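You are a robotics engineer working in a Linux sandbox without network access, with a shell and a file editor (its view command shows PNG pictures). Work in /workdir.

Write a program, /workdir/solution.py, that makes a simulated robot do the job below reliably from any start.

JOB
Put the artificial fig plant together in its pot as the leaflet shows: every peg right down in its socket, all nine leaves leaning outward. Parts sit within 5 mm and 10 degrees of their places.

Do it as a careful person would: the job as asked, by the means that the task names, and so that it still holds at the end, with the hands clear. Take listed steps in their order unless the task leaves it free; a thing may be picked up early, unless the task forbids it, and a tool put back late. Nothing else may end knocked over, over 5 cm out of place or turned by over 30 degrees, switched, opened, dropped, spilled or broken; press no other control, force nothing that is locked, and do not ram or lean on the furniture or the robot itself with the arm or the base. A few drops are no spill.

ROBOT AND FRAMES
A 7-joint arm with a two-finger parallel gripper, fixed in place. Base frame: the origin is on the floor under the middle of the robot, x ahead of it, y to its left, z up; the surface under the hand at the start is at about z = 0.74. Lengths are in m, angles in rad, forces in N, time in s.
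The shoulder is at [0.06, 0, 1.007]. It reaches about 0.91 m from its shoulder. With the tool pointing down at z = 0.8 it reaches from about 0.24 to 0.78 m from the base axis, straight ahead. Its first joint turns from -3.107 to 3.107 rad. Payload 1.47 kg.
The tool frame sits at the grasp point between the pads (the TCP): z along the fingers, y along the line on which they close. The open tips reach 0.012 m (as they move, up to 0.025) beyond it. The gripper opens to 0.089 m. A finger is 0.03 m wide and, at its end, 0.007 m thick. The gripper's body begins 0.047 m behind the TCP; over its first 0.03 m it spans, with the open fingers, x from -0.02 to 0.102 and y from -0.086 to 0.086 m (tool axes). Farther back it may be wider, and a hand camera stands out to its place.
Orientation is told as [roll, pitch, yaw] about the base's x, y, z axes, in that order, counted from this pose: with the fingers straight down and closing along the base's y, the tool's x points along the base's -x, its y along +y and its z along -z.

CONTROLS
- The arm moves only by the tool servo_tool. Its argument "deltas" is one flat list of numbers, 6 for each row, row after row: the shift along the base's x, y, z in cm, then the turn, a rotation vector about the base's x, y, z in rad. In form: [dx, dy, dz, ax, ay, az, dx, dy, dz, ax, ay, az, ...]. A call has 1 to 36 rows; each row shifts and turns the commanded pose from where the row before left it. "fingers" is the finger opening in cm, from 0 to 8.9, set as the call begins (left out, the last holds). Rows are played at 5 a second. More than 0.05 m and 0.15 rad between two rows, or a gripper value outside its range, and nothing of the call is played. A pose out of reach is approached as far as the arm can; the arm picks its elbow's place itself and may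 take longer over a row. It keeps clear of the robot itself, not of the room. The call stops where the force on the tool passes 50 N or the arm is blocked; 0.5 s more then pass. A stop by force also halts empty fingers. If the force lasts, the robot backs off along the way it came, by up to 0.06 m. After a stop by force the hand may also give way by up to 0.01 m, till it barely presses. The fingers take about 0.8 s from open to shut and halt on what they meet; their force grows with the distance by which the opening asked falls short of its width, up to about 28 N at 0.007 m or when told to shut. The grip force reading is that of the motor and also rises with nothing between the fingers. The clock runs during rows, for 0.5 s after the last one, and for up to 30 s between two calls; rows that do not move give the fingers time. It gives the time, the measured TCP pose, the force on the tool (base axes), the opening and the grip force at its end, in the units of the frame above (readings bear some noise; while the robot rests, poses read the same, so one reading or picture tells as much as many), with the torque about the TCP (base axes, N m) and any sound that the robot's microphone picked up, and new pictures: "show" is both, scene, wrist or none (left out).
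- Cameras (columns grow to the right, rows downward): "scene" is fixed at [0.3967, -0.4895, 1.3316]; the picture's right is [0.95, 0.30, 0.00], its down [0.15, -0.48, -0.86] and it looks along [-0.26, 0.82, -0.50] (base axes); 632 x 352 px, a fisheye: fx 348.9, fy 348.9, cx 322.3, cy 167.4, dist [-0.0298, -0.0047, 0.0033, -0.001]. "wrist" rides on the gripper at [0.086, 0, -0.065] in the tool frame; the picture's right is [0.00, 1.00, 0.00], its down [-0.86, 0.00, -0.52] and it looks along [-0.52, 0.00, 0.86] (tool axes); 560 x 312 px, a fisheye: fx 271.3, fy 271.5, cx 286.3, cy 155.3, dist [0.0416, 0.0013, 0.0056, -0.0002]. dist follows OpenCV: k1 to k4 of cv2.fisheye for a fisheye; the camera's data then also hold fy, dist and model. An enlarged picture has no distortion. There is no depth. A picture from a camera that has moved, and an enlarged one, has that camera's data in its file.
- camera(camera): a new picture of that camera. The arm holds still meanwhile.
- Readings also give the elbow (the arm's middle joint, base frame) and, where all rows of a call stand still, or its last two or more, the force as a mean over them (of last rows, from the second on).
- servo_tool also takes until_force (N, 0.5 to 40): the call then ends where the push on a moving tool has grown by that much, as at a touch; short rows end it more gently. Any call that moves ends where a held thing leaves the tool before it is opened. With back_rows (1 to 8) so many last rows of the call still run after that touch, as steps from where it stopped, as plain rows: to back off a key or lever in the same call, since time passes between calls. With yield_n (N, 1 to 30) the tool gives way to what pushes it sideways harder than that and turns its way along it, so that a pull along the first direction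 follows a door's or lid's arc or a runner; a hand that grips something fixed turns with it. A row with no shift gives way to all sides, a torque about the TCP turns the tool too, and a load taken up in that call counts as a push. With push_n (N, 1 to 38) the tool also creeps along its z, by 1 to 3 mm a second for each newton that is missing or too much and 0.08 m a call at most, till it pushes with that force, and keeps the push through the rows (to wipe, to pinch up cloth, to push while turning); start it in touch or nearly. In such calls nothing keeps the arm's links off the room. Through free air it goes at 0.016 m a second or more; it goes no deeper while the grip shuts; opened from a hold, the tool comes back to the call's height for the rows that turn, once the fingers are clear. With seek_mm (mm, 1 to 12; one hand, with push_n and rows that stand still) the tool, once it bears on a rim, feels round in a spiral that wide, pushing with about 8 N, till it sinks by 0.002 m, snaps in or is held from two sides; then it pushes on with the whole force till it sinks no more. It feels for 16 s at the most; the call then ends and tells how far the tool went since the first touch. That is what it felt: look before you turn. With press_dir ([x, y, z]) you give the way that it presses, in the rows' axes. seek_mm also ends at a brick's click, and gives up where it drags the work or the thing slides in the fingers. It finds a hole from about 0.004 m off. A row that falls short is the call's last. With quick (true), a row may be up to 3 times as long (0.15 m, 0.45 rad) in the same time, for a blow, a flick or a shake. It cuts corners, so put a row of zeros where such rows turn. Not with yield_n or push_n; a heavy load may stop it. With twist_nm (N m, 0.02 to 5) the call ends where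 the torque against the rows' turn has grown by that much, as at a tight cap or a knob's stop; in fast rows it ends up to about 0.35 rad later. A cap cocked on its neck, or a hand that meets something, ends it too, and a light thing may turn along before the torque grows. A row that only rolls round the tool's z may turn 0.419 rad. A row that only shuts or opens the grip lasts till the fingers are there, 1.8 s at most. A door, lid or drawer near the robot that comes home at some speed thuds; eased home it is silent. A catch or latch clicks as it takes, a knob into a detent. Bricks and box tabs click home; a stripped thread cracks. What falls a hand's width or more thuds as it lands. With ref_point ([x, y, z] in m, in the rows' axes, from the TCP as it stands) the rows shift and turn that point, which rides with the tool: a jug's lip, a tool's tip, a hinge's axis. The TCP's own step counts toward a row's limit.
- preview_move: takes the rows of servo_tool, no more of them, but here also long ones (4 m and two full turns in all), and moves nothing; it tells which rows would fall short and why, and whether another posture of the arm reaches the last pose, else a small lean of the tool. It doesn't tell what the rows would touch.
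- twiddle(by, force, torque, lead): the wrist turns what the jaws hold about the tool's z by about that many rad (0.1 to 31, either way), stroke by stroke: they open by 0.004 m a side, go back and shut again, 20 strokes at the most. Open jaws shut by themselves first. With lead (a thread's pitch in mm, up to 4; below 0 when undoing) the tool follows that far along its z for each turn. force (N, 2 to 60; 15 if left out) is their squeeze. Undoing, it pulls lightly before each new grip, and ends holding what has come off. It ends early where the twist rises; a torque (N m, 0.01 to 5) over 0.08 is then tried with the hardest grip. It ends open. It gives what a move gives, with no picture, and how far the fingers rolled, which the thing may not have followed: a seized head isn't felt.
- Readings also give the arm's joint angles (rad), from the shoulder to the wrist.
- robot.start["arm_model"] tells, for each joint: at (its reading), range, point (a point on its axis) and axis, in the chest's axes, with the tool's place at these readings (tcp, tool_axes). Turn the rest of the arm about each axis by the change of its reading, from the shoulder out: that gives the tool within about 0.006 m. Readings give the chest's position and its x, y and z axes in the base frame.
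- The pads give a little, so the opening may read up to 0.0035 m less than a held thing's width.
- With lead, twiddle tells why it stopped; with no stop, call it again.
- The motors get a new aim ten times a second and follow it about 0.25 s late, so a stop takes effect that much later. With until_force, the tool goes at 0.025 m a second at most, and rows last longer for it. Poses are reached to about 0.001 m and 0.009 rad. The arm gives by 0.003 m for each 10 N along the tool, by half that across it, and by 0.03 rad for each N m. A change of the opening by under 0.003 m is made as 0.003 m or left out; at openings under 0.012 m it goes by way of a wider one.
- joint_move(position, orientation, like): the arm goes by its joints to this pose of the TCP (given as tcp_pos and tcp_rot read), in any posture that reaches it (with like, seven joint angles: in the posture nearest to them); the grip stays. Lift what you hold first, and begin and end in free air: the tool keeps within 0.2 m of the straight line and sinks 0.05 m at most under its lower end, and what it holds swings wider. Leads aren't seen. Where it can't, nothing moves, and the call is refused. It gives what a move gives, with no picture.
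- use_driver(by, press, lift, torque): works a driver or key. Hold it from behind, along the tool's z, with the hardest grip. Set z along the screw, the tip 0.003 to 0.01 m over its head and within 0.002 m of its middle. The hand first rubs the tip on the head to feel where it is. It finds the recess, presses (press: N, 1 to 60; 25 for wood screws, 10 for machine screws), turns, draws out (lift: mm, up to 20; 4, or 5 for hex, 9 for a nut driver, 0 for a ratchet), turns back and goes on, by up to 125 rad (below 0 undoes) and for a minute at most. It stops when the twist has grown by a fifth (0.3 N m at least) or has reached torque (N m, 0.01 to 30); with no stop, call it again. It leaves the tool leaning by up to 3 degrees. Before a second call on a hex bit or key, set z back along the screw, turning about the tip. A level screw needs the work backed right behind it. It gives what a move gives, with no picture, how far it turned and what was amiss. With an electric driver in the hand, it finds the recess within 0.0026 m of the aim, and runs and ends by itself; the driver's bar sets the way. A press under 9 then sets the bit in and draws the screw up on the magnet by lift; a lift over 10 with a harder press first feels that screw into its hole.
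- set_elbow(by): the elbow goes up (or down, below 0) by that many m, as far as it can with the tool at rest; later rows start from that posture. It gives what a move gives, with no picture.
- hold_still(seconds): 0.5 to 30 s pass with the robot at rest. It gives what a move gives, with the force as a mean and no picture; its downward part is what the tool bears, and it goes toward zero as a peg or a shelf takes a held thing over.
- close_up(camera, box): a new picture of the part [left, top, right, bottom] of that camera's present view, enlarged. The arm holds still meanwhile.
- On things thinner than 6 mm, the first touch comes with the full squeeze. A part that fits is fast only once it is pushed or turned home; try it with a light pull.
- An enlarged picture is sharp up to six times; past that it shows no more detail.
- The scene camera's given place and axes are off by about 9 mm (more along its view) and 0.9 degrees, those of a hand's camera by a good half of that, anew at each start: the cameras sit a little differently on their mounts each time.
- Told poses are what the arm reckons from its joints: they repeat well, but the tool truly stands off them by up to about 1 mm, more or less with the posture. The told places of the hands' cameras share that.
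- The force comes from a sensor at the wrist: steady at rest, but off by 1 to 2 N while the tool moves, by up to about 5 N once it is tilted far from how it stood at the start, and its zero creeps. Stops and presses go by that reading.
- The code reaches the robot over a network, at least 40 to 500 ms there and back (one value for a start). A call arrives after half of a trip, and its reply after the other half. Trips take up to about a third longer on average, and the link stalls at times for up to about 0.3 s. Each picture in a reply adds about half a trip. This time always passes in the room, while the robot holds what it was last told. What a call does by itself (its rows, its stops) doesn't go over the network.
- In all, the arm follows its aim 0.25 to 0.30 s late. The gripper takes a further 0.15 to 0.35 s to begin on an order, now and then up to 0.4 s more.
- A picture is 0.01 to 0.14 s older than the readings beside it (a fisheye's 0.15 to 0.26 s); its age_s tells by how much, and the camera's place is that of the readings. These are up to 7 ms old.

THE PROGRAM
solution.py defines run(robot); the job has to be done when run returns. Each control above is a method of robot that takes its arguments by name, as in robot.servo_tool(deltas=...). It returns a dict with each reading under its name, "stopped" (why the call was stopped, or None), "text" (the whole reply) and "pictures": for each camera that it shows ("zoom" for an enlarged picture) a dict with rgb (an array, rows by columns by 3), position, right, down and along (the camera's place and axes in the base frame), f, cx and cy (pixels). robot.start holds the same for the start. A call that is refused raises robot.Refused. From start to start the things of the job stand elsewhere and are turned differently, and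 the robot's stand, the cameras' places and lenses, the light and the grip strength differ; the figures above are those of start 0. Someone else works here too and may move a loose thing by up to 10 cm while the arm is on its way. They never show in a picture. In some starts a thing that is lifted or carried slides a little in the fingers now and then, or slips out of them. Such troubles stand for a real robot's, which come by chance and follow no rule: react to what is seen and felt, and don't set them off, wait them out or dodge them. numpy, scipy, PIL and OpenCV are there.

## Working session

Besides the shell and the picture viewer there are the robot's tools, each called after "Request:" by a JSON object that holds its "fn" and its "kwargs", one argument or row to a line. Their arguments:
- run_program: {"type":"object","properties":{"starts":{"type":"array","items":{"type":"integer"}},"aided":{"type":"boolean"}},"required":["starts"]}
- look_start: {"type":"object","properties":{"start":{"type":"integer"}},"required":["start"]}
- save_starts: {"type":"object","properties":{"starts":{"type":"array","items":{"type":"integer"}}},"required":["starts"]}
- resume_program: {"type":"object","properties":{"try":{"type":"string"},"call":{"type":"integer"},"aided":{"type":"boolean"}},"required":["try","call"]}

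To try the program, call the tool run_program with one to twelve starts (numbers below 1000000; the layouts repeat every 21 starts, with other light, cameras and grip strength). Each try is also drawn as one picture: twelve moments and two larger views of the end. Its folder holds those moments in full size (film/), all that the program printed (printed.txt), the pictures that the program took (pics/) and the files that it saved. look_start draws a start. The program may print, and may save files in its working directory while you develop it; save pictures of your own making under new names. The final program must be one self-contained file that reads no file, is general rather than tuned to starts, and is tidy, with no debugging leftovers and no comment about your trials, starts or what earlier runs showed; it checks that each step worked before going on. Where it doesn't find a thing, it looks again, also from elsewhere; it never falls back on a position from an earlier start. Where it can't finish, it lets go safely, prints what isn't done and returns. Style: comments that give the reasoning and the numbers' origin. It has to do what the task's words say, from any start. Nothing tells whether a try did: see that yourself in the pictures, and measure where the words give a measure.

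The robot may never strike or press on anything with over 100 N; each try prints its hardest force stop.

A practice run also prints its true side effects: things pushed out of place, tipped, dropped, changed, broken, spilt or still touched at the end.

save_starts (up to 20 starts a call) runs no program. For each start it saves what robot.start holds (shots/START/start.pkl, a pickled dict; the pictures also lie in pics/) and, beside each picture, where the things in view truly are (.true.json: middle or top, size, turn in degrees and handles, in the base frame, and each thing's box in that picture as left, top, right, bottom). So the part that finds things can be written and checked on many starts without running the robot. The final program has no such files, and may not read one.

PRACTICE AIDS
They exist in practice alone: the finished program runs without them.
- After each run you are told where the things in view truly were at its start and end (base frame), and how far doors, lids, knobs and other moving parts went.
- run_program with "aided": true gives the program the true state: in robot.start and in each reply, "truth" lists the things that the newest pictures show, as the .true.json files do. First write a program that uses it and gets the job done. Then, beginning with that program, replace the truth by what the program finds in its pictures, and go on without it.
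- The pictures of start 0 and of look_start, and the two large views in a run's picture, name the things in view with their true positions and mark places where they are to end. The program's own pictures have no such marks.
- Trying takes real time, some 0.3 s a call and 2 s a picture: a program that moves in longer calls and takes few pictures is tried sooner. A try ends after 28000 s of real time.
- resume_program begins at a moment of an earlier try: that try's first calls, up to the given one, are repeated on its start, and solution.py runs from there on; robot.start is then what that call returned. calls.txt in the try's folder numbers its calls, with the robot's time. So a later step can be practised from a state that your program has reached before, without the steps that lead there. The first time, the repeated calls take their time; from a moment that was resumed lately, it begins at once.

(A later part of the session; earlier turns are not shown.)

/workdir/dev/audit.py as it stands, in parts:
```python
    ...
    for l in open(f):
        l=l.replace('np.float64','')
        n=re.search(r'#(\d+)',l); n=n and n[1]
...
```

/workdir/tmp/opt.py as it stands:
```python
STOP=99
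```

Request:
{"fn": "run_program", "kwargs": {
  "starts": [126,127,128,129,130,131,132,133],
  "aided": true
}}

```text
start 126: the program ran to its end; ended at 1359 s after 858 calls; force stops 0; side effects: none; picture: runs/039_start126/film.png
truly, at the start (base frame, m): white plant pot middle [0.506, -0.116, 0.784], turned 167.0 degrees; gravel bed middle [0.31, -0.133, 0.748], turned 79.0 degrees; long trunk piece middle [0.354, 0.009, 0.782], turned -137.0 degrees; large plastic leaf middle [0.626, 0.038, 0.744], turned 125.0 degrees; large plastic leaf middle [0.588, 0.196, 0.747], turned -172.0 degrees; large plastic leaf middle [0.541, 0.312, 0.757], turned 175.0 degrees; medium trunk piece middle [0.42, 0.269, 0.782], turned -133.0 degrees; medium plastic leaf middle [0.548, -0.247, 0.744], turned -15.0 degrees; medium plastic leaf middle [0.509, -0.441, 0.8], turned 1.0 degrees; medium plastic leaf middle [0.591, -0.553, 0.744], turned 87.0 degrees; short trunk piece middle [0.386, 0.406, 0.774], turned 125.0 degrees; small plastic leaf middle [0.338, -0.224, 0.744], turned 15.0 degrees; small plastic leaf middle [0.372, -0.411, 0.797], turned 1.0 degrees; small plastic leaf middle [0.413, -0.538, 0.747], turned -70.0 degrees; plastic bud middle [0.348, -0.54, 0.784], turned -89.0 degrees; stem holder middle [0.419, -0.443, 0.753], turned -89.0 degrees
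truly, at the end (base frame, m): white plant pot middle [0.506, -0.116, 0.784], turned 167.0 degrees; gravel bed middle [0.506, -0.116, 0.82], turned 55.0 degrees; long trunk piece middle [0.512, -0.11, 0.851], turned 47.0 degrees; large plastic leaf middle [0.568, -0.051, 0.909], turned 47.0 degrees; large plastic leaf middle [0.418, -0.095, 0.909], turned 167.0 degrees; large plastic leaf middle [0.531, -0.202, 0.909], turned -73.0 degrees; medium trunk piece middle [0.42, 0.106, 0.759], turned -143.0 degrees; medium plastic leaf middle [0.706, 0.266, 0.744], turned -60.0 degrees; medium plastic leaf middle [0.509, -0.441, 0.8], turned 1.0 degrees; medium plastic leaf middle [0.591, -0.553, 0.744], turned 87.0 degrees; short trunk piece middle [0.386, 0.406, 0.774], turned 125.0 degrees; small plastic leaf middle [0.372, -0.411, 0.797], turned 1.0 degrees; small plastic leaf middle [0.413, -0.538, 0.747], turned -70.0 degrees; stem holder middle [0.425, 0.205, 0.753], turned -90.0 degrees
320 DROP small leaf at [0.49, -0.34] h 0.11 inland 0.26 axis 0.22
324 Setback: the small leaf slipped out of the fingers.
560 DROP large leaf at [0.54, 0.19] h 0.18 inland 0.31 axis 0.31
565 Setback: the large leaf slipped out of the fingers.
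674 DROP medium trunk at [0.42, 0.27] h 0.08 inland 0.20 axis 0.40
678 Setback: the medium trunk slipped out of the fingers.
729 DROP medium trunk at [0.43, 0.07] h 0.17 inland 0.21 axis 0.21
733 Setback: the medium trunk slipped out of the fingers.
795 Setback: not where it was: medium trunk.
840 Setback: not where it was: medium trunk.
886 Setback: not where it was: medium trunk.
929 Setback: not where it was: medium trunk.
975 Setback: not where it was: medium trunk.
1021 Setback: not where it was: medium trunk.
1062 Setback: not where it was: medium trunk.
1109 Setback: not where it was: medium trunk.
1150 Setback: not where it was: medium trunk.
1187 Setback: not where it was: medium trunk.
1226 Setback: not where it was: medium trunk.
1271 Setback: not where it was: medium trunk.
1313 Setback: not where it was: medium trunk.
1355 Setback: not where it was: medium trunk.
1359 Not done. Still to be put in: medium trunk, medium leaf, medium leaf, medium leaf, short trunk, small leaf, small leaf, small leaf, bud
lacking 9 cpu 134 MB 286 186

start 127: the program ran to its end; ended at 1444 s after 1151 calls; force stops 0; side effects: none; picture: runs/039_start127/film.png
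truly, at the start (base frame, m): white plant pot middle [0.496, -0.13, 0.784], turned -95.0 degrees; gravel bed middle [0.309, -0.127, 0.748], turned -119.0 degrees; long trunk piece middle [0.361, 0.007, 0.782], turned -101.0 degrees; large plastic leaf middle [0.602, 0.092, 0.744], turned 68.0 degrees; large plastic leaf middle [0.527, 0.243, 0.797], turned 0.0 degrees; large plastic leaf middle [0.608, 0.386, 0.744], turned -26.0 degrees; medium trunk piece middle [0.274, 0.224, 0.777], turned 17.0 degrees; medium plastic leaf middle [0.551, -0.346, 0.8], turned 0.0 degrees; medium plastic leaf middle [0.551, -0.426, 0.8], turned 0.0 degrees; medium plastic leaf middle [0.551, -0.506, 0.8], turned 0.0 degrees; short trunk piece middle [0.375, 0.238, 0.778], turned 153.0 degrees; small plastic leaf middle [0.394, -0.254, 0.744], turned -24.0 degrees; small plastic leaf middle [0.293, -0.345, 0.744], turned 45.0 degrees; small plastic leaf middle [0.391, -0.471, 0.759], turned -4.0 degrees; plastic bud middle [0.388, -0.522, 0.784], turned -90.0 degrees; stem holder middle [0.422, 0.243, 0.753], turned -90.0 degrees
truly, at the end (base frame, m): white plant pot middle [0.496, -0.13, 0.784], turned -95.0 degrees; gravel bed middle [0.496, -0.13, 0.82], turned -175.0 degrees; long trunk piece middle [0.488, -0.125, 0.851], turned 145.0 degrees; large plastic leaf middle [0.422, -0.077, 0.909], turned 145.0 degrees; large plastic leaf middle [0.487, -0.22, 0.909], turned -95.0 degrees; large plastic leaf middle [0.577, -0.092, 0.909], turned 25.0 degrees; medium trunk piece middle [0.489, -0.133, 0.91], turned 25.0 degrees; medium plastic leaf middle [0.433, -0.159, 0.967], turned -155.0 degrees; medium plastic leaf middle [0.501, -0.061, 0.967], turned 85.0 degrees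; medium plastic leaf middle [0.553, -0.169, 0.967], turned -35.0 degrees; short trunk piece middle [0.491, -0.126, 0.961], turned 145.0 degrees; small plastic leaf middle [0.542, -0.108, 1.011], turned 25.0 degrees; small plastic leaf middle [0.455, -0.101, 1.011], turned 145.0 degrees; small plastic leaf middle [0.492, -0.181, 1.011], turned -95.0 degrees; plastic bud middle [0.496, -0.13, 1.013], turned 104.0 degrees
578 Setback: the short trunk has moved.
714 DROP small leaf at [0.35, -0.62] h 0.12 inland 0.09 axis 0.51
717 Setback: the small leaf slipped out of the fingers.
799 DROP small leaf at [0.31, -0.46] h 0.07 inland 0.09 axis 0.38
803 Setback: the small leaf slipped out of the fingers.
876 DROP small leaf at [0.43, -0.5] h 0.14 inland 0.21 axis 0.38
879 Setback: the small leaf slipped out of the fingers.
919 Setback: the small leaf slipped out of the fingers.
960 DROP small leaf at [0.42, -0.58] h 0.15 inland 0.13 axis 0.45
964 Setback: the small leaf slipped out of the fingers.
1153 DROP small leaf at [0.61, 0.18] h 0.15 inland 0.30 axis 0.33
1156 Setback: the small leaf slipped out of the fingers.
1306 Setback: no free way for the hand.
1444 The plant is complete.
lacking 0 cpu 130 MB 271 179

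start 128: the program ran to its end; ended at 1716 s after 1277 calls; force stops 0; side effects: fig leaf12 on the floor; picture: runs/039_start128/film.png
truly, at the start (base frame, m): white plant pot middle [0.557, -0.1, 0.784], turned -37.0 degrees; gravel bed middle [0.37, -0.151, 0.748], turned -68.0 degrees; long trunk piece middle [0.326, 0.363, 0.782], turned 170.0 degrees; large plastic leaf middle [0.686, 0.078, 0.744], turned -155.0 degrees; large plastic leaf middle [0.637, 0.269, 0.797], turned -18.0 degrees; large plastic leaf middle [0.706, 0.366, 0.747], turned -18.0 degrees; medium trunk piece middle [0.462, 0.1, 0.777], turned 128.0 degrees; medium plastic leaf middle [0.604, -0.293, 0.757], turned -113.0 degrees; medium plastic leaf middle [0.601, -0.4, 0.8], turned -2.0 degrees; medium plastic leaf middle [0.638, -0.521, 0.747], turned -12.0 degrees; short trunk piece middle [0.533, 0.419, 0.778], turned 157.0 degrees; small plastic leaf middle [0.509, -0.259, 0.747], turned 26.0 degrees; small plastic leaf middle [0.331, -0.33, 0.744], turned 95.0 degrees; small plastic leaf middle [0.455, -0.395, 0.758], turned -169.0 degrees; plastic bud middle [0.435, -0.49, 0.784], turned -92.0 degrees
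truly, at the end (base frame, m): white plant pot middle [0.557, -0.1, 0.784], turned -37.0 degrees; gravel bed middle [0.558, -0.1, 0.82], turned -45.0 degrees; long trunk piece middle [0.549, -0.103, 0.851], turned -157.0 degrees; large plastic leaf middle [0.569, -0.01, 0.909], turned 83.0 degrees; large plastic leaf middle [0.474, -0.135, 0.909], turned -157.0 degrees; large plastic leaf middle [0.629, -0.154, 0.909], turned -37.0 degrees; medium trunk piece middle [0.557, -0.106, 0.911], turned 83.0 degrees; medium plastic leaf middle [0.503, -0.055, 0.966], turned 143.0 degrees; medium plastic leaf middle [0.622, -0.069, 0.965], turned 23.0 degrees; medium plastic leaf middle [0.18, -0.906, 0.02], turned -91.0 degrees; short trunk piece middle [0.533, 0.419, 0.778], turned 157.0 degrees; small plastic leaf middle [0.389, 0.39, 0.744], turned 89.0 degrees; small plastic leaf middle [0.331, -0.33, 0.744], turned 95.0 degrees; small plastic leaf middle [0.455, -0.395, 0.758], turned -169.0 degrees; plastic bud middle [0.435, -0.49, 0.784], turned -92.0 degrees; stem holder middle [0.511, -0.397, 0.753], turned -92.0 degrees
478 DROP large leaf at [0.7, -0.06] h 0.23 inland 0.26 axis 0.15
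482 Setback: the large leaf slipped out of the fingers.
842 DROP medium leaf at [0.42, -0.53] h 0.09 inland 0.13 axis 0.45
846 Setback: the medium leaf slipped out of the fingers.
895 DROP medium leaf at [0.3, -0.53] h 0.23 inland 0.03 axis 0.50
899 Setback: the medium leaf slipped out of the fingers.
1120 Setback: not where it was: medium leaf.
1254 Setback: not where it was: medium leaf.
1384 Setback: not where it was: medium leaf.
1713 Setback: not found: medium leaf.
1716 Not done. Still to be put in: medium leaf, short trunk, small leaf, small leaf, small leaf, bud
lacking 6 cpu 119 MB 332 273

start 129: the program ran to its end; ended at 1462 s after 1075 calls; force stops 0; side effects: none; picture: runs/039_start129/film.png
truly, at the start (base frame, m): white plant pot middle [0.383, 0.42, 0.784], turned -128.0 degrees; gravel bed middle [0.239, 0.335, 0.748], turned 108.0 degrees; long trunk piece middle [0.123, 0.415, 0.782], turned -168.0 degrees; large plastic leaf middle [0.449, 0.658, 0.744], turned 69.0 degrees; large plastic leaf middle [0.195, 0.697, 0.797], turned 45.0 degrees; large plastic leaf middle [0.065, 0.743, 0.744], turned -132.0 degrees; medium trunk piece middle [0.264, 0.497, 0.756], turned 89.0 degrees; medium plastic leaf middle [0.53, 0.406, 0.747], turned 57.0 degrees; medium plastic leaf middle [0.584, 0.319, 0.8], turned 56.0 degrees; medium plastic leaf middle [0.749, 0.129, 0.744], turned 21.0 degrees; short trunk piece middle [0.299, 0.444, 0.764], turned 129.0 degrees; small plastic leaf middle [0.345, 0.215, 0.744], turned 141.0 degrees; small plastic leaf middle [0.523, 0.247, 0.749], turned -15.0 degrees; small plastic leaf middle [0.612, 0.186, 0.747], turned -22.0 degrees; plastic bud middle [0.572, 0.131, 0.784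], turned -34.0 degrees; stem holder middle [0.533, 0.245, 0.753], turned -34.0 degrees
truly, at the end (base frame, m): white plant pot middle [0.383, 0.42, 0.784], turned -128.0 degrees; gravel bed middle [0.383, 0.42, 0.82], turned 45.0 degrees; long trunk piece middle [0.38, 0.428, 0.851], turned 112.0 degrees; large plastic leaf middle [0.472, 0.406, 0.909], turned -8.0 degrees; large plastic leaf middle [0.328, 0.349, 0.909], turned -128.0 degrees; large plastic leaf middle [0.35, 0.504, 0.909], turned 112.0 degrees; medium trunk piece middle [0.388, 0.426, 0.91], turned -129.0 degrees; medium plastic leaf middle [0.315, 0.43, 0.967], turned 171.0 degrees; medium plastic leaf middle [0.408, 0.355, 0.967], turned -69.0 degrees; medium plastic leaf middle [0.427, 0.474, 0.967], turned 51.0 degrees; short trunk piece middle [0.381, 0.426, 0.961], turned 111.0 degrees; small plastic leaf middle [0.433, 0.412, 1.011], turned -9.0 degrees; small plastic leaf middle [0.364, 0.467, 1.011], turned 111.0 degrees; small plastic leaf middle [0.351, 0.381, 1.011], turned -129.0 degrees; plastic bud middle [0.383, 0.421, 1.013], turned -27.0 degrees; stem holder middle [0.533, 0.245, 0.753], turned -34.0 degrees
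243 DROP small leaf at [0.34, 0.21] h 0.04 inland 0.07 axis 0.21
246 Setback: the small leaf slipped out of the fingers.
400 DROP medium trunk at [0.46, 0.46] h 0.13 inland 0.33 axis 0.09
404 Setback: the medium trunk slipped out of the fingers.
468 DROP short trunk at [0.43, 0.22] h 0.13 inland 0.14 axis 0.20
473 Setback: the short trunk slipped out of the fingers.
624 DROP large leaf at [0.25, 0.72] h 0.12 inland 0.33 axis 0.32
628 Setback: the large leaf slipped out of the fingers.
930 DROP medium trunk at [0.58, 0.37] h 0.31 inland 0.34 axis 0.20
934 Setback: the medium trunk slipped out of the fingers.
1462 The plant is complete.
lacking 0 cpu 157 MB 299 173

start 130: the program ran to its end; ended at 613 s after 423 calls; force stops 0; side effects: none; picture: runs/039_start130/film.png
truly, at the start (base frame, m): white plant pot middle [0.545, 0.136, 0.784], turned 37.0 degrees; gravel bed middle [0.553, -0.032, 0.748], turned 91.0 degrees; long trunk piece middle [0.37, 0.052, 0.782], turned -136.0 degrees; large plastic leaf middle [0.585, 0.266, 0.797], turned 2.0 degrees; large plastic leaf middle [0.582, 0.354, 0.797], turned 2.0 degrees; large plastic leaf middle [0.575, 0.547, 0.744], turned 144.0 degrees; medium trunk piece middle [0.754, 0.403, 0.777], turned 170.0 degrees; medium plastic leaf middle [0.615, -0.137, 0.744], turned -160.0 degrees; medium plastic leaf middle [0.554, -0.282, 0.8], turned -6.0 degrees; medium plastic leaf middle [0.545, -0.362, 0.8], turned -6.0 degrees; short trunk piece middle [0.337, 0.61, 0.764], turned 130.0 degrees; small plastic leaf middle [0.472, -0.089, 0.744], turned 6.0 degrees; small plastic leaf middle [0.527, -0.21, 0.759], turned 9.0 degrees; small plastic leaf middle [0.415, -0.299, 0.797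], turned -6.0 degrees; plastic bud middle [0.381, -0.36, 0.784], turned -96.0 degrees; stem holder middle [0.476, 0.351, 0.753], turned -88.0 degrees
truly, at the end (base frame, m): white plant pot middle [0.545, 0.136, 0.784], turned 37.0 degrees; gravel bed middle [0.546, 0.136, 0.82], turned 52.0 degrees; long trunk piece middle [0.546, 0.128, 0.852], turned -83.0 degrees; large plastic leaf middle [0.617, 0.194, 0.907], turned 37.0 degrees; large plastic leaf middle [0.463, 0.176, 0.908], turned 157.0 degrees; large plastic leaf middle [0.761, 0.299, 0.767], turned 156.0 degrees; medium trunk piece middle [0.754, 0.403, 0.777], turned 170.0 degrees; medium plastic leaf middle [0.656, -0.225, 0.744], turned -60.0 degrees; medium plastic leaf middle [0.554, -0.282, 0.8], turned -6.0 degrees; medium plastic leaf middle [0.545, -0.362, 0.8], turned -6.0 degrees; short trunk piece middle [0.337, 0.61, 0.764], turned 130.0 degrees; small plastic leaf middle [0.389, -0.461, 0.744], turned -180.0 degrees; small plastic leaf middle [0.527, -0.21, 0.759], turned 9.0 degrees; small plastic leaf middle [0.415, -0.299, 0.797], turned -6.0 degrees; plastic bud middle [0.381, -0.36, 0.784], turned -96.0 degrees; stem holder middle [0.476, 0.351, 0.753], turned -88.0 degrees
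374 DROP large leaf at [0.58, 0.55] h 0.05 inland 0.11 axis 0.41
378 Setback: the large leaf slipped out of the fingers.
416 DROP large leaf at [0.63, 0.36] h 0.23 inland 0.30 axis 0.24
419 Setback: the large leaf slipped out of the fingers.
471 Setback: no way to move the large leaf.
486 Setback: no way to move the large leaf.
503 Setback: no way to move the large leaf.
512 Setback: no way to move the large leaf.
521 Setback: no way to move the large leaf.
530 Setback: no way to move the large leaf.
539 Setback: no way to move the large leaf.
548 Setback: no way to move the large leaf.
557 Setback: no way to move the large leaf.
567 Setback: no way to move the large leaf.
576 Setback: no way to move the large leaf.
585 Setback: no way to move the large leaf.
594 Setback: no way to move the large leaf.
603 Setback: no way to move the large leaf.
613 Not done. Still to be put in: large leaf, medium trunk, medium leaf, medium leaf, medium leaf, short trunk, small leaf, small leaf, small leaf, bud
lacking 10 cpu 165 MB 300 178

start 131: the program ran to its end; ended at 1482 s after 1117 calls; force stops 0; side effects: none; picture: runs/039_start131/film.png
truly, at the start (base frame, m): white plant pot middle [0.445, 0.41, 0.784], turned -30.0 degrees; gravel bed middle [0.305, 0.322, 0.748], turned 8.0 degrees; long trunk piece middle [-0.054, 0.586, 0.782], turned 112.0 degrees; large plastic leaf middle [0.347, 0.561, 0.744], turned 157.0 degrees; large plastic leaf middle [0.192, 0.75, 0.797], turned 45.0 degrees; large plastic leaf middle [0.13, 0.812, 0.797], turned 45.0 degrees; medium trunk piece middle [0.059, 0.438, 0.777], turned 97.0 degrees; medium plastic leaf middle [0.604, 0.337, 0.8], turned 42.0 degrees; medium plastic leaf middle [0.657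, 0.277, 0.8], turned 42.0 degrees; medium plastic leaf middle [0.71, 0.217, 0.8], turned 42.0 degrees; short trunk piece middle [0.014, 0.73, 0.778], turned -27.0 degrees; small plastic leaf middle [0.443, 0.26, 0.747], turned -7.0 degrees; small plastic leaf middle [0.485, 0.115, 0.745], turned -20.0 degrees; small plastic leaf middle [0.629, 0.18, 0.749], turned -53.0 degrees; plastic bud middle [0.599, 0.097, 0.784], turned -48.0 degrees; stem holder middle [0.117, 0.675, 0.753], turned -45.0 degrees
truly, at the end (base frame, m): white plant pot middle [0.445, 0.41, 0.784], turned -30.0 degrees; gravel bed middle [0.446, 0.41, 0.82], turned 22.0 degrees; long trunk piece middle [0.445, 0.419, 0.851], turned 90.0 degrees; large plastic leaf middle [0.445, 0.501, 0.909], turned 90.0 degrees; large plastic leaf middle [0.367, 0.366, 0.909], turned -150.0 degrees; large plastic leaf middle [0.523, 0.366, 0.909], turned -30.0 degrees; medium trunk piece middle [0.438, 0.416, 0.911], turned -30.0 degrees; medium plastic leaf middle [0.504, 0.449, 0.966], turned 30.0 degrees; medium plastic leaf middle [0.384, 0.449, 0.965], turned 150.0 degrees; medium plastic leaf middle [0.611, -0.113, 0.731], turned 79.0 degrees; short trunk piece middle [0.014, 0.73, 0.779], turned -27.0 degrees; small plastic leaf middle [0.671, 0.101, 0.747], turned -66.0 degrees; small plastic leaf middle [0.74, 0.071, 0.744], turned -90.0 degrees; small plastic leaf middle [0.629, 0.181, 0.75], turned -78.0 degrees; plastic bud middle [0.599, 0.097, 0.784], turned -48.0 degrees
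216 DROP medium leaf at [0.57, 0.01] h 0.11 inland 0.08 axis 0.42
220 Setback: the medium leaf slipped out of the fingers.
269 DROP small leaf at [0.67, 0.03] h 0.12 inland 0.11 axis 0.44
272 Setback: the small leaf slipped out of the fingers.
578 DROP medium leaf at [0.66, 0.28] h 0.23 inland 0.30 axis 0.25
582 Setback: the medium leaf slipped out of the fingers.
672 DROP medium leaf at [0.64, -0.03] h 0.07 inland 0.10 axis 0.48
675 Setback: the medium leaf slipped out of the fingers.
718 DROP medium leaf at [0.64, -0.01] h 0.14 inland 0.11 axis 0.46
721 Setback: the medium leaf slipped out of the fingers.
837 Setback: the medium leaf had to be pushed free.
884 Setback: the medium leaf had to be pushed free.
926 Setback: the medium leaf had to be pushed free.
961 Setback: the medium leaf had to be pushed free.
1010 Setback: the medium leaf had to be pushed free.
1046 Setback: the medium leaf had to be pushed free.
1093 Setback: the medium leaf had to be pushed free.
1131 Setback: the medium leaf had to be pushed free.
1175 Setback: the medium leaf had to be pushed free.
1219 Setback: the medium leaf had to be pushed free.
1261 Setback: the medium leaf had to be pushed free.
1309 Setback: the medium leaf had to be pushed free.
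1347 Setback: the medium leaf had to be pushed free.
1396 Setback: the medium leaf had to be pushed free.
1434 Setback: the medium leaf had to be pushed free.
1477 Setback: the medium leaf had to be pushed free.
1482 Not done. Still to be put in: medium leaf, short trunk, small leaf, small leaf, small leaf, bud
lacking 6 cpu 141 MB 298 220

start 132: the program ran to its end; ended at 1646 s after 1139 calls; force stops 0; side effects: none; picture: runs/039_start132/film.png
truly, at the start (base frame, m): white plant pot middle [0.55, -0.06, 0.784], turned -92.0 degrees; gravel bed middle [0.407, -0.06, 0.748], turned 157.0 degrees; long trunk piece middle [0.388, 0.425, 0.782], turned -109.0 degrees; large plastic leaf middle [0.657, 0.121, 0.744], turned -78.0 degrees; large plastic leaf middle [0.581, 0.255, 0.797], turned 0.0 degrees; large plastic leaf middle [0.728, 0.412, 0.744], turned -5.0 degrees; medium trunk piece middle [0.456, 0.23, 0.782], turned 72.0 degrees; medium plastic leaf middle [0.612, -0.249, 0.752], turned -76.0 degrees; medium plastic leaf middle [0.586, -0.335, 0.754], turned 148.0 degrees; medium plastic leaf middle [0.585, -0.468, 0.753], turned 156.0 degrees; short trunk piece middle [0.393, 0.064, 0.774], turned 93.0 degrees; small plastic leaf middle [0.383, -0.24, 0.744], turned 15.0 degrees; small plastic leaf middle [0.31, -0.309, 0.744], turned 114.0 degrees; small plastic leaf middle [0.488, -0.371, 0.797], turned -4.0 degrees; plastic bud middle [0.458, -0.433, 0.784], turned -94.0 degrees; stem holder middle [0.475, 0.255, 0.753], turned -90.0 degrees
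truly, at the end (base frame, m): white plant pot middle [0.55, -0.06, 0.784], turned -92.0 degrees; gravel bed middle [0.551, -0.061, 0.82], turned 96.0 degrees; long trunk piece middle [0.55, -0.069, 0.851], turned -92.0 degrees; large plastic leaf middle [0.63, -0.018, 0.909], turned 28.0 degrees; large plastic leaf middle [0.473, -0.014, 0.909], turned 148.0 degrees; large plastic leaf middle [0.548, -0.151, 0.909], turned -92.0 degrees; medium trunk piece middle [0.544, -0.064, 0.91], turned 28.0 degrees; medium plastic leaf middle [0.554, 0.008, 0.967], turned 88.0 degrees; medium plastic leaf middle [0.49, -0.093, 0.967], turned -152.0 degrees; medium plastic leaf middle [0.61, -0.097, 0.967], turned -32.0 degrees; short trunk piece middle [0.557, -0.057, 0.961], turned 29.0 degrees; small plastic leaf middle [0.55, -0.111, 1.011], turned -91.0 degrees; small plastic leaf middle [0.508, -0.034, 1.011], turned 149.0 degrees; small plastic leaf middle [0.596, -0.036, 1.011], turned 29.0 degrees; plastic bud middle [0.551, -0.06, 1.013], turned -68.0 degrees
244 DROP medium leaf at [0.56, -0.35] h 0.12 inland 0.29 axis 0.29
248 Setback: the medium leaf slipped out of the fingers.
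380 DROP medium leaf at [0.6, -0.43] h 0.13 inland 0.23 axis 0.37
384 Setback: the medium leaf slipped out of the fingers.
532 DROP large leaf at [0.7, 0.3] h 0.05 inland 0.26 axis 0.39
535 Setback: the large leaf slipped out of the fingers.
637 DROP medium trunk at [0.57, -0.03] h 0.25 inland 0.30 axis 0.04
641 Setback: the medium trunk slipped out of the fingers.
689 Setback: not where it was: medium trunk.
722 Setback: not where it was: medium trunk.
757 Setback: not where it was: medium trunk.
790 Setback: not where it was: medium trunk.
825 Setback: not where it was: medium trunk.
858 Setback: not where it was: medium trunk.
892 Setback: not where it was: medium trunk.
922 Setback: not where it was: medium trunk.
988 DROP medium trunk at [0.58, 0.2] h 0.22 inland 0.31 axis 0.26
992 Setback: the medium trunk slipped out of the fingers.
1646 The plant is complete.
lacking 0 cpu 162 MB 301 198

start 133: the program ran to its end; ended at 669 s after 572 calls; force stops 0; side effects: none; picture: runs/039_start133/film.png
truly, at the start (base frame, m): white plant pot middle [0.505, 0.089, 0.784], turned -78.0 degrees; gravel bed middle [0.672, 0.077, 0.748], turned -102.0 degrees; long trunk piece middle [0.359, 0.187, 0.782], turned -132.0 degrees; large plastic leaf middle [0.619, 0.257, 0.749], turned -23.0 degrees; large plastic leaf middle [0.692, 0.357, 0.797], turned -14.0 degrees; large plastic leaf middle [0.679, 0.501, 0.744], turned 147.0 degrees; medium trunk piece middle [0.571, 0.409, 0.782], turned -106.0 degrees; medium plastic leaf middle [0.574, -0.129, 0.744], turned 132.0 degrees; medium plastic leaf middle [0.598, -0.281, 0.747], turned 26.0 degrees; medium plastic leaf middle [0.571, -0.422, 0.744], turned -137.0 degrees; short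 trunk piece middle [0.327, 0.313, 0.774], turned -112.0 degrees; small plastic leaf middle [0.467, -0.092, 0.754], turned 77.0 degrees; small plastic leaf middle [0.422, -0.236, 0.797], turned 2.0 degrees; small plastic leaf middle [0.324, -0.3, 0.744], turned -98.0 degrees; plastic bud middle [0.4, -0.365, 0.784], turned -88.0 degrees; stem holder middle [0.59, 0.382, 0.753], turned -104.0 degrees
truly, at the end (base frame, m): white plant pot middle [0.505, 0.089, 0.784], turned -78.0 degrees; gravel bed middle [0.505, 0.089, 0.82], turned -93.0 degrees; long trunk piece middle [0.458, 0.167, 0.769], turned 126.0 degrees; large plastic leaf middle [0.619, 0.257, 0.749], turned -23.0 degrees; large plastic leaf middle [0.692, 0.357, 0.797], turned -14.0 degrees; large plastic leaf middle [0.679, 0.501, 0.744], turned 147.0 degrees; medium trunk piece middle [0.571, 0.409, 0.782], turned -106.0 degrees; medium plastic leaf middle [0.574, -0.129, 0.744], turned 132.0 degrees; medium plastic leaf middle [0.598, -0.281, 0.747], turned 26.0 degrees; medium plastic leaf middle [0.571, -0.422, 0.744], turned -137.0 degrees; short trunk piece middle [0.327, 0.313, 0.774], turned -112.0 degrees; small plastic leaf middle [0.467, -0.092, 0.754], turned 77.0 degrees; small plastic leaf middle [0.422, -0.236, 0.797], turned 2.0 degrees; small plastic leaf middle [0.324, -0.3, 0.744], turned -98.0 degrees; plastic bud middle [0.4, -0.365, 0.784], turned -88.0 degrees
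183 DROP long trunk at [0.46, 0.12] h 0.15 inland 0.19 axis 0.05
188 Setback: the long trunk slipped out of the fingers.
235 Setback: not where it was: long trunk.
286 DROP long trunk at [0.42, 0.16] h 0.16 inland 0.15 axis 0.11
290 Setback: the long trunk slipped out of the fingers.
340 Setback: the long trunk has moved.
344 Setback: the arm stopped short.
395 Setback: the long trunk has moved.
438 Setback: the long trunk has moved.
443 Setback: the arm stopped short.
494 Setback: the long trunk has moved.
499 Setback: the arm stopped short.
550 Setback: the long trunk has moved.
555 Setback: the arm stopped short.
606 Setback: the long trunk has moved.
610 Setback: the arm stopped short.
662 Setback: the long trunk has moved.
666 Setback: the arm stopped short.
669 Not done. Still to be put in: long trunk, large leaf, large leaf, large leaf, medium trunk, medium leaf, medium leaf, medium leaf, short trunk, small leaf, small leaf, small leaf, bud
lacking 13 cpu 61 MB 299 170
```

```bash
cd /workdir; for r in 126 132 133; do echo == $r; grep -E "DROP|Setback|things|truth (medium|long) trunk|TAKE|fit (medium|long) trunk" runs/039_start$r/log.txt | sed 's/np.float64//g; s/, /,/g; s/  */ /g' | awk '/DROP (medium|long) trunk/{f=1} f' | sed -E 's/things.*; ((medium|long) trunk [^;]*;) missing/things \1 missing/' | cut -c1-170 | head -34; done
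```

```text
== 126
 673.7 #426 >> DROP medium trunk at [0.42,0.27] h 0.08 inland 0.20 axis 0.40
 678.2 #429 >> Setback: the medium trunk slipped out of the fingers.
 702.7 #448 things medium trunk [0.421 0.269 0.781] 0; missing []
 702.7 #448 TAKE medium trunk [0.416 0.263 0.762] tilt 0 True
 710.8 #452 fit medium trunk r6.0 a 0.97 [0.25,-0.14,1.59,-0.02,0.02,-0.09]
 714.7 #455 fit medium trunk r4.0 a 0.96 [0.97,0.96] [-0.06,0.29,-0.0,-0.01,0.02,-0.02]
 718.0 #457 fit medium trunk r2.0 a 0.98 [0.97,0.98] [0.11,0.2,-0.11,0.02,0.02,0.01]
 720.9 #459 fit medium trunk r1.5 a 0.97 [0.97,0.97] [-0.03,-0.03,0.12,-0.01,-0.0,0.0]
 723.4 #461 truth medium trunk piece [0.42,0.27,0.827] 0
 725.9 #462 fit medium trunk r2.0 a 1.00 [-0.02,0.0,-0.01,-0.67,-0.0,-0.1]
 725.9 #463 truth medium trunk piece [0.428,0.073,0.91] 0
 728.8 #463 >> DROP medium trunk at [0.43,0.07] h 0.17 inland 0.21 axis 0.21
 728.8 #464 truth medium trunk piece [0.417,0.117,0.765] 93
 730.4 #465 truth medium trunk piece [0.42,0.106,0.759] 58
 733.3 #466 >> Setback: the medium trunk slipped out of the fingers.
 755.5 #481 fit long trunk r6.0 a 0.74 [-0.57,0.89,-0.86,0.89,0.71,0.14]
 784.6 #503 things medium trunk [0.386 0.132 0.76 ] 89; missing []
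 794.9 #507 fit medium trunk r6.0 a 0.19 [1.41,-3.55,3.43,-2.4,1.18,6.08]
 794.9 #507 fit medium trunk r12.0 a 0.21 [-1.18,-3.3,6.54,6.04,-4.58,2.94]
 794.9 #507 fit medium trunk r4.0 a 0.24 [-1.46,1.8,0.11,-2.32,-2.65,-0.69]
 794.9 #507 >> Setback: not where it was: medium trunk.
 824.7 #530 things medium trunk [0.392 0.121 0.749] 91; missing []
 840.3 #536 fit medium trunk r6.0 a 0.29 [-0.99,-0.7,-0.43,2.08,-2.1,-5.37]
 840.3 #536 fit medium trunk r12.0 a 0.31 [-7.51,-0.92,-0.56,13.18,-6.55,3.64]
 840.3 #536 fit medium trunk r4.0 a 0.34 [-0.15,-0.37,-1.18,1.24,-2.16,0.42]
 840.3 #536 >> Setback: not where it was: medium trunk.
 869.5 #558 things medium trunk [0.428 0.108 0.785] 1; missing []
 869.5 #558 TAKE medium trunk [0.42 0.11 0.767] tilt 1 True
 885.5 #564 fit medium trunk r6.0 a 0.18 [0.77,-0.62,-1.04,-0.9,-0.04,6.92]
 885.5 #564 fit medium trunk r12.0 a 0.15 [6.29,7.08,-3.28,0.63,-0.54,-3.89]
 885.5 #564 fit medium trunk r4.0 a 0.16 [-0.13,0.66,-0.57,0.08,-0.63,-0.16]
 885.5 #564 >> Setback: not where it was: medium trunk.
 913.6 #584 things medium trunk [0.382 0.13 0.764] 93; missing []
 928.7 #590 fit medium trunk r6.0 a 0.19 [-1.63,1.55,0.01,-0.28,-2.56,-1.03]
== 132
 636.7 #448 >> DROP medium trunk at [0.57,-0.03] h 0.25 inland 0.30 axis 0.04
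 636.7 #449 truth medium trunk piece [0.458,0.21,0.76] 65
 640.7 #451 >> Setback: the medium trunk slipped out of the fingers.
 656.7 #464 fit long trunk r6.0 a 0.76 [-0.52,-0.34,0.35,-0.06,0.26,0.01]
 679.5 #484 things medium trunk [0.483 0.199 0.805] 1; missing []
 679.5 #484 TAKE medium trunk [0.477 0.203 0.786] tilt 1 True
 689.0 #488 fit medium trunk r6.0 a 0.18 [3.49,0.66,-1.26,-1.22,-1.25,2.79]
 689.0 #488 fit medium trunk r12.0 a 0.29 [-8.32,-0.94,-13.61,-0.27,0.35,10.65]
 689.0 #488 fit medium trunk r4.0 a 0.28 [0.07,-0.16,-0.2,0.29,-0.18,1.16]
 689.0 #488 >> Setback: not where it was: medium trunk.
 713.8 #507 things medium trunk [0.431 0.204 0.757] 108; missing []
 721.6 #511 fit medium trunk r6.0 a 0.20 [-1.1,2.69,-1.21,-0.36,-2.29,-5.62]
 721.6 #511 fit medium trunk r12.0 a 0.21 [-3.04,-2.94,-1.01,6.63,-4.08,6.97]
 721.6 #511 fit medium trunk r4.0 a 0.21 [-1.41,-0.93,-0.32,3.85,-2.41,2.52]
 721.6 #511 >> Setback: not where it was: medium trunk.
 745.0 #531 things medium trunk [0.449 0.208 0.765] 88; missing []
 745.0 #531 TAKE medium trunk [0.466 0.217 0.768] tilt 88 False
 756.8 #535 fit medium trunk r6.0 a 0.29 [-0.98,0.37,-3.4,-3.58,-1.75,-1.07]
 756.8 #535 fit medium trunk r12.0 a 0.47 [3.6,4.67,-4.92,9.22,11.15,2.06]
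 756.8 #535 fit medium trunk r4.0 a 0.54 [0.19,0.34,-0.19,2.11,-3.56,-0.13]
 756.8 #535 >> Setback: not where it was: medium trunk.
 782.3 #554 things medium trunk [0.435 0.214 0.766] 95; missing []
 790.0 #558 fit medium trunk r6.0 a 0.30 [-0.05,-0.32,-0.56,1.13,-3.76,4.5]
 790.0 #558 fit medium trunk r12.0 a 0.31 [-0.74,-1.51,-0.03,2.07,5.3,3.14]
 790.0 #558 fit medium trunk r4.0 a 0.29 [-0.41,0.12,-0.72,-0.86,-0.39,-1.53]
 790.0 #558 >> Setback: not where it was: medium trunk.
 814.1 #578 things medium trunk [0.448 0.205 0.768] 100; missing []
 814.1 #578 TAKE medium trunk [0.465 0.212 0.774] tilt 100 False
 825.3 #583 fit medium trunk r6.0 a 0.25 [-0.72,0.1,-2.38,-0.71,-7.16,-2.08]
 825.3 #583 fit medium trunk r12.0 a 0.45 [2.94,12.42,-6.98,-4.49,-2.69,0.44]
 825.3 #583 fit medium trunk r4.0 a 0.45 [0.19,0.77,0.33,0.21,0.06,0.32]
 825.3 #583 >> Setback: not where it was: medium trunk.
 850.6 #603 things medium trunk [0.493 0.23 0.759] 97; missing []
 857.5 #607 fit medium trunk r6.0 a 0.20 [0.47,0.31,-1.57,1.95,-0.95,-2.76]
== 133
 183.4 #150 >> DROP long trunk at [0.46,0.12] h 0.15 inland 0.19 axis 0.05
 183.4 #151 truth long trunk piece [0.473,0.105,0.861] 0
 187.8 #153 >> Setback: the long trunk slipped out of the fingers.
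 221.3 #185 things long trunk [0.589 0.311 0.755] 90; missing []
 221.3 #185 TAKE large leaf [0.562 0.284 0.762] tilt 45 False
 221.3 #186 truth long trunk piece [0.468,0.103,0.863] 17
 233.5 #188 truth long trunk piece [0.457,0.14,0.757] 73
 235.3 #190 >> Setback: not where it was: long trunk.
 258.0 #211 things long trunk [0.456 0.14 0.754] 70; missing []
 258.0 #211 TAKE long trunk [0.457 0.116 0.751] tilt 70 True
 269.4 #217 fit long trunk r6.0 a 0.95 [1.07,-1.36,0.97,-0.33,-0.05,0.1]
 271.8 #220 fit long trunk r4.0 a 0.94 [0.94,0.94] [0.02,0.01,0.28,0.0,-0.03,-0.02]
 274.5 #222 fit long trunk r2.0 a 0.94 [0.94,0.93] [-0.11,0.08,-0.04,-0.01,0.0,0.01]
 276.7 #224 fit long trunk r1.5 a 0.93 [0.94,0.92] [0.13,0.05,-0.06,-0.03,0.0,-0.02]
 278.6 #226 truth long trunk piece [0.455,0.142,0.798] 64
 280.9 #227 fit long trunk r2.0 a 0.52 [-0.53,0.05,0.03,-1.16,-1.08,0.47]
 280.9 #227 fit long trunk r8.0 a 0.92 [0.11,-0.01,-0.32,-1.18,-6.04,0.73]
 280.9 #228 truth long trunk piece [0.364,0.217,0.925] 64
 283.1 #229 truth long trunk piece [0.405,0.172,0.9] 37
 284.9 #230 truth long trunk piece [0.42,0.161,0.899] 31
 285.9 #230 >> DROP long trunk at [0.42,0.16] h 0.16 inland 0.15 axis 0.11
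 285.9 #231 truth long trunk piece [0.455,0.17,0.776] 62
 287.2 #232 truth long trunk piece [0.46,0.169,0.769] 70
 289.6 #233 >> Setback: the long trunk slipped out of the fingers.
 324.6 #266 things long trunk [0.468 0.171 0.754] 70; missing []
 324.6 #266 TAKE long trunk [0.448 0.185 0.751] tilt 70 False
 330.5 #270 fit long trunk r6.0 a 0.96 [1.02,-1.87,1.36,0.37,0.02,0.2]
 334.8 #275 fit long trunk r4.0 a 0.93 [0.94,0.91] [0.06,-0.13,0.1,-0.05,0.04,0.05]
 337.5 #277 fit long trunk r2.0 a 0.96 [0.96,1.0] [0.05,0.16,0.02,0.04,-0.02,-0.03]
 339.6 #279 fit long trunk r1.5 a 0.96 [0.96,0.36] [-0.07,0.02,-0.05,0.0,-0.01,-0.01]
 339.6 #279 >> Setback: the long trunk has moved.
 344.4 #283 things holder [ 0.47 -0.266 0.752] 0; holder [0.589 0.383 0.751] 0; leaflet [ 0.782 -0.216 0.875] 0; large leaf [0.618 0.258 0.75 ] 45; medium leaf [ 0.574 -0
 344.4 #283 >> Setback: the arm stopped short.
 380.1 #317 things long trunk [0.468 0.171 0.754] 71; missing []
```

```bash
cd /workdir && ls && wc -l src/*.py && ls runs | tail -20 && cat dev/build.py && cat dev/opt.py && cat dev/inject.py
```

```text
dev
pics
runs
shots
solution.py
src
src_bak_021
src_bak_023
src_bak_026
src_bak_030
src_bak_031
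src_bak_032
src_bak_036
src_bak_038
start0
tmp
   415 src/a_geom.py
   225 src/b_sight.py
   210 src/c_arm.py
   136 src/d_room.py
   287 src/e_find.py
   371 src/f_plan.py
   194 src/g_plant.py
   528 src/h_job.py
  2366 total
036_start116
036_start117
036_start118
037_start110
038_start110
038_start119
038_start120
038_start121
038_start122
038_start123
038_start124
038_start125
039_start126
039_start127
039_start128
039_start129
039_start130
039_start131
039_start132
039_start133
import sys,glob
src=''.join(open(f).read() for f in sorted(glob.glob('/workdir/src/*.py')))
open('/workdir/dev/lib.py','w').write(src)
if len(sys.argv)>1:
    open('/workdir/solution.py','w').write(src+''.join('\n\n'+open(f).read() for f in sys.argv[1:] if f!='final'))
import sys,pickle,subprocess,os
# usage: opt.py STOP [statefile] [python edits on d]
s='STOP=%s\n'%sys.argv[1]
if len(sys.argv)>2:
    d=pickle.load(open(sys.argv[2],'rb'))
    import os; D=os.path.dirname(sys.argv[2]); d['call']=int(sys.argv[2].split('_')[-1][:-4])
    st=pickle.load(open(D+'/start0.pkl','rb')) if os.path.exists(D+'/start0.pkl') else pickle.load(open(D+'/wide.pkl','rb'))['start']
    d['start0']={k:v for k,v in st.items() if k not in('pictures','truth','text')}
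    if len(sys.argv)>3: exec(sys.argv[3])
    s+='STATE=%r\n'%pickle.dumps(d)
open('tmp/opt.py','w').write(s)
subprocess.run('python dev/build.py dev/aid.py dev/trace.py tmp/opt.py '+os.environ.get('EXTRA',''),shell=True)
# ---- development only: the fingers let go in mid-carry, to exercise the recovery
RND=np.random.default_rng(int(time.time()*1e3)%2**31+os.getpid()); DROPS=[0]; LEFT=[None]; CHANCE=0.33; MOST=5
_pinch=Job.pinch; _move=Job.move; _search=Job.search
def pinch(self,part,grasp):
    LEFT[0]=RND.uniform(0.03,0.5) if DROPS[0]<MOST and part.kind!='gravel' and RND.random()<CHANCE else None
    return _pinch(self,part,grasp)
def move(self,T,posture=None,**how):
    if self.held and LEFT[0] is not None and 'until_force' not in how:
        h=self.hand; d=apart(h.T,T)[0]
        if d>LEFT[0]:
            f=LEFT[0]/d; LEFT[0]=None; DROPS[0]+=1
            if posture is None: _move(self,between(h.T,T,f))
            else:
                q=h.q+(posture-h.q)*f; _move(self,h.joints.forward(q)[0],q)
            pot=self.plant.pot.T[:2,3]; m=self.held.middle
            print('DROP %s at %s h %.2f inland %.2f axis %.2f'%(self.held.name,m[:2].round(2).tolist(),m[2]-self.table,inside(self.scene.edge,m),norm(m[:2]-pot)))
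            h.grip(self.grasp.width+12*MM); h.grip(0)
            return _move(self,h.T,rest=1)
        LEFT[0]-=d
    return _move(self,T,posture,**how)
Job.pinch=pinch; Job.move=move; Job.SEARCHES=1
```

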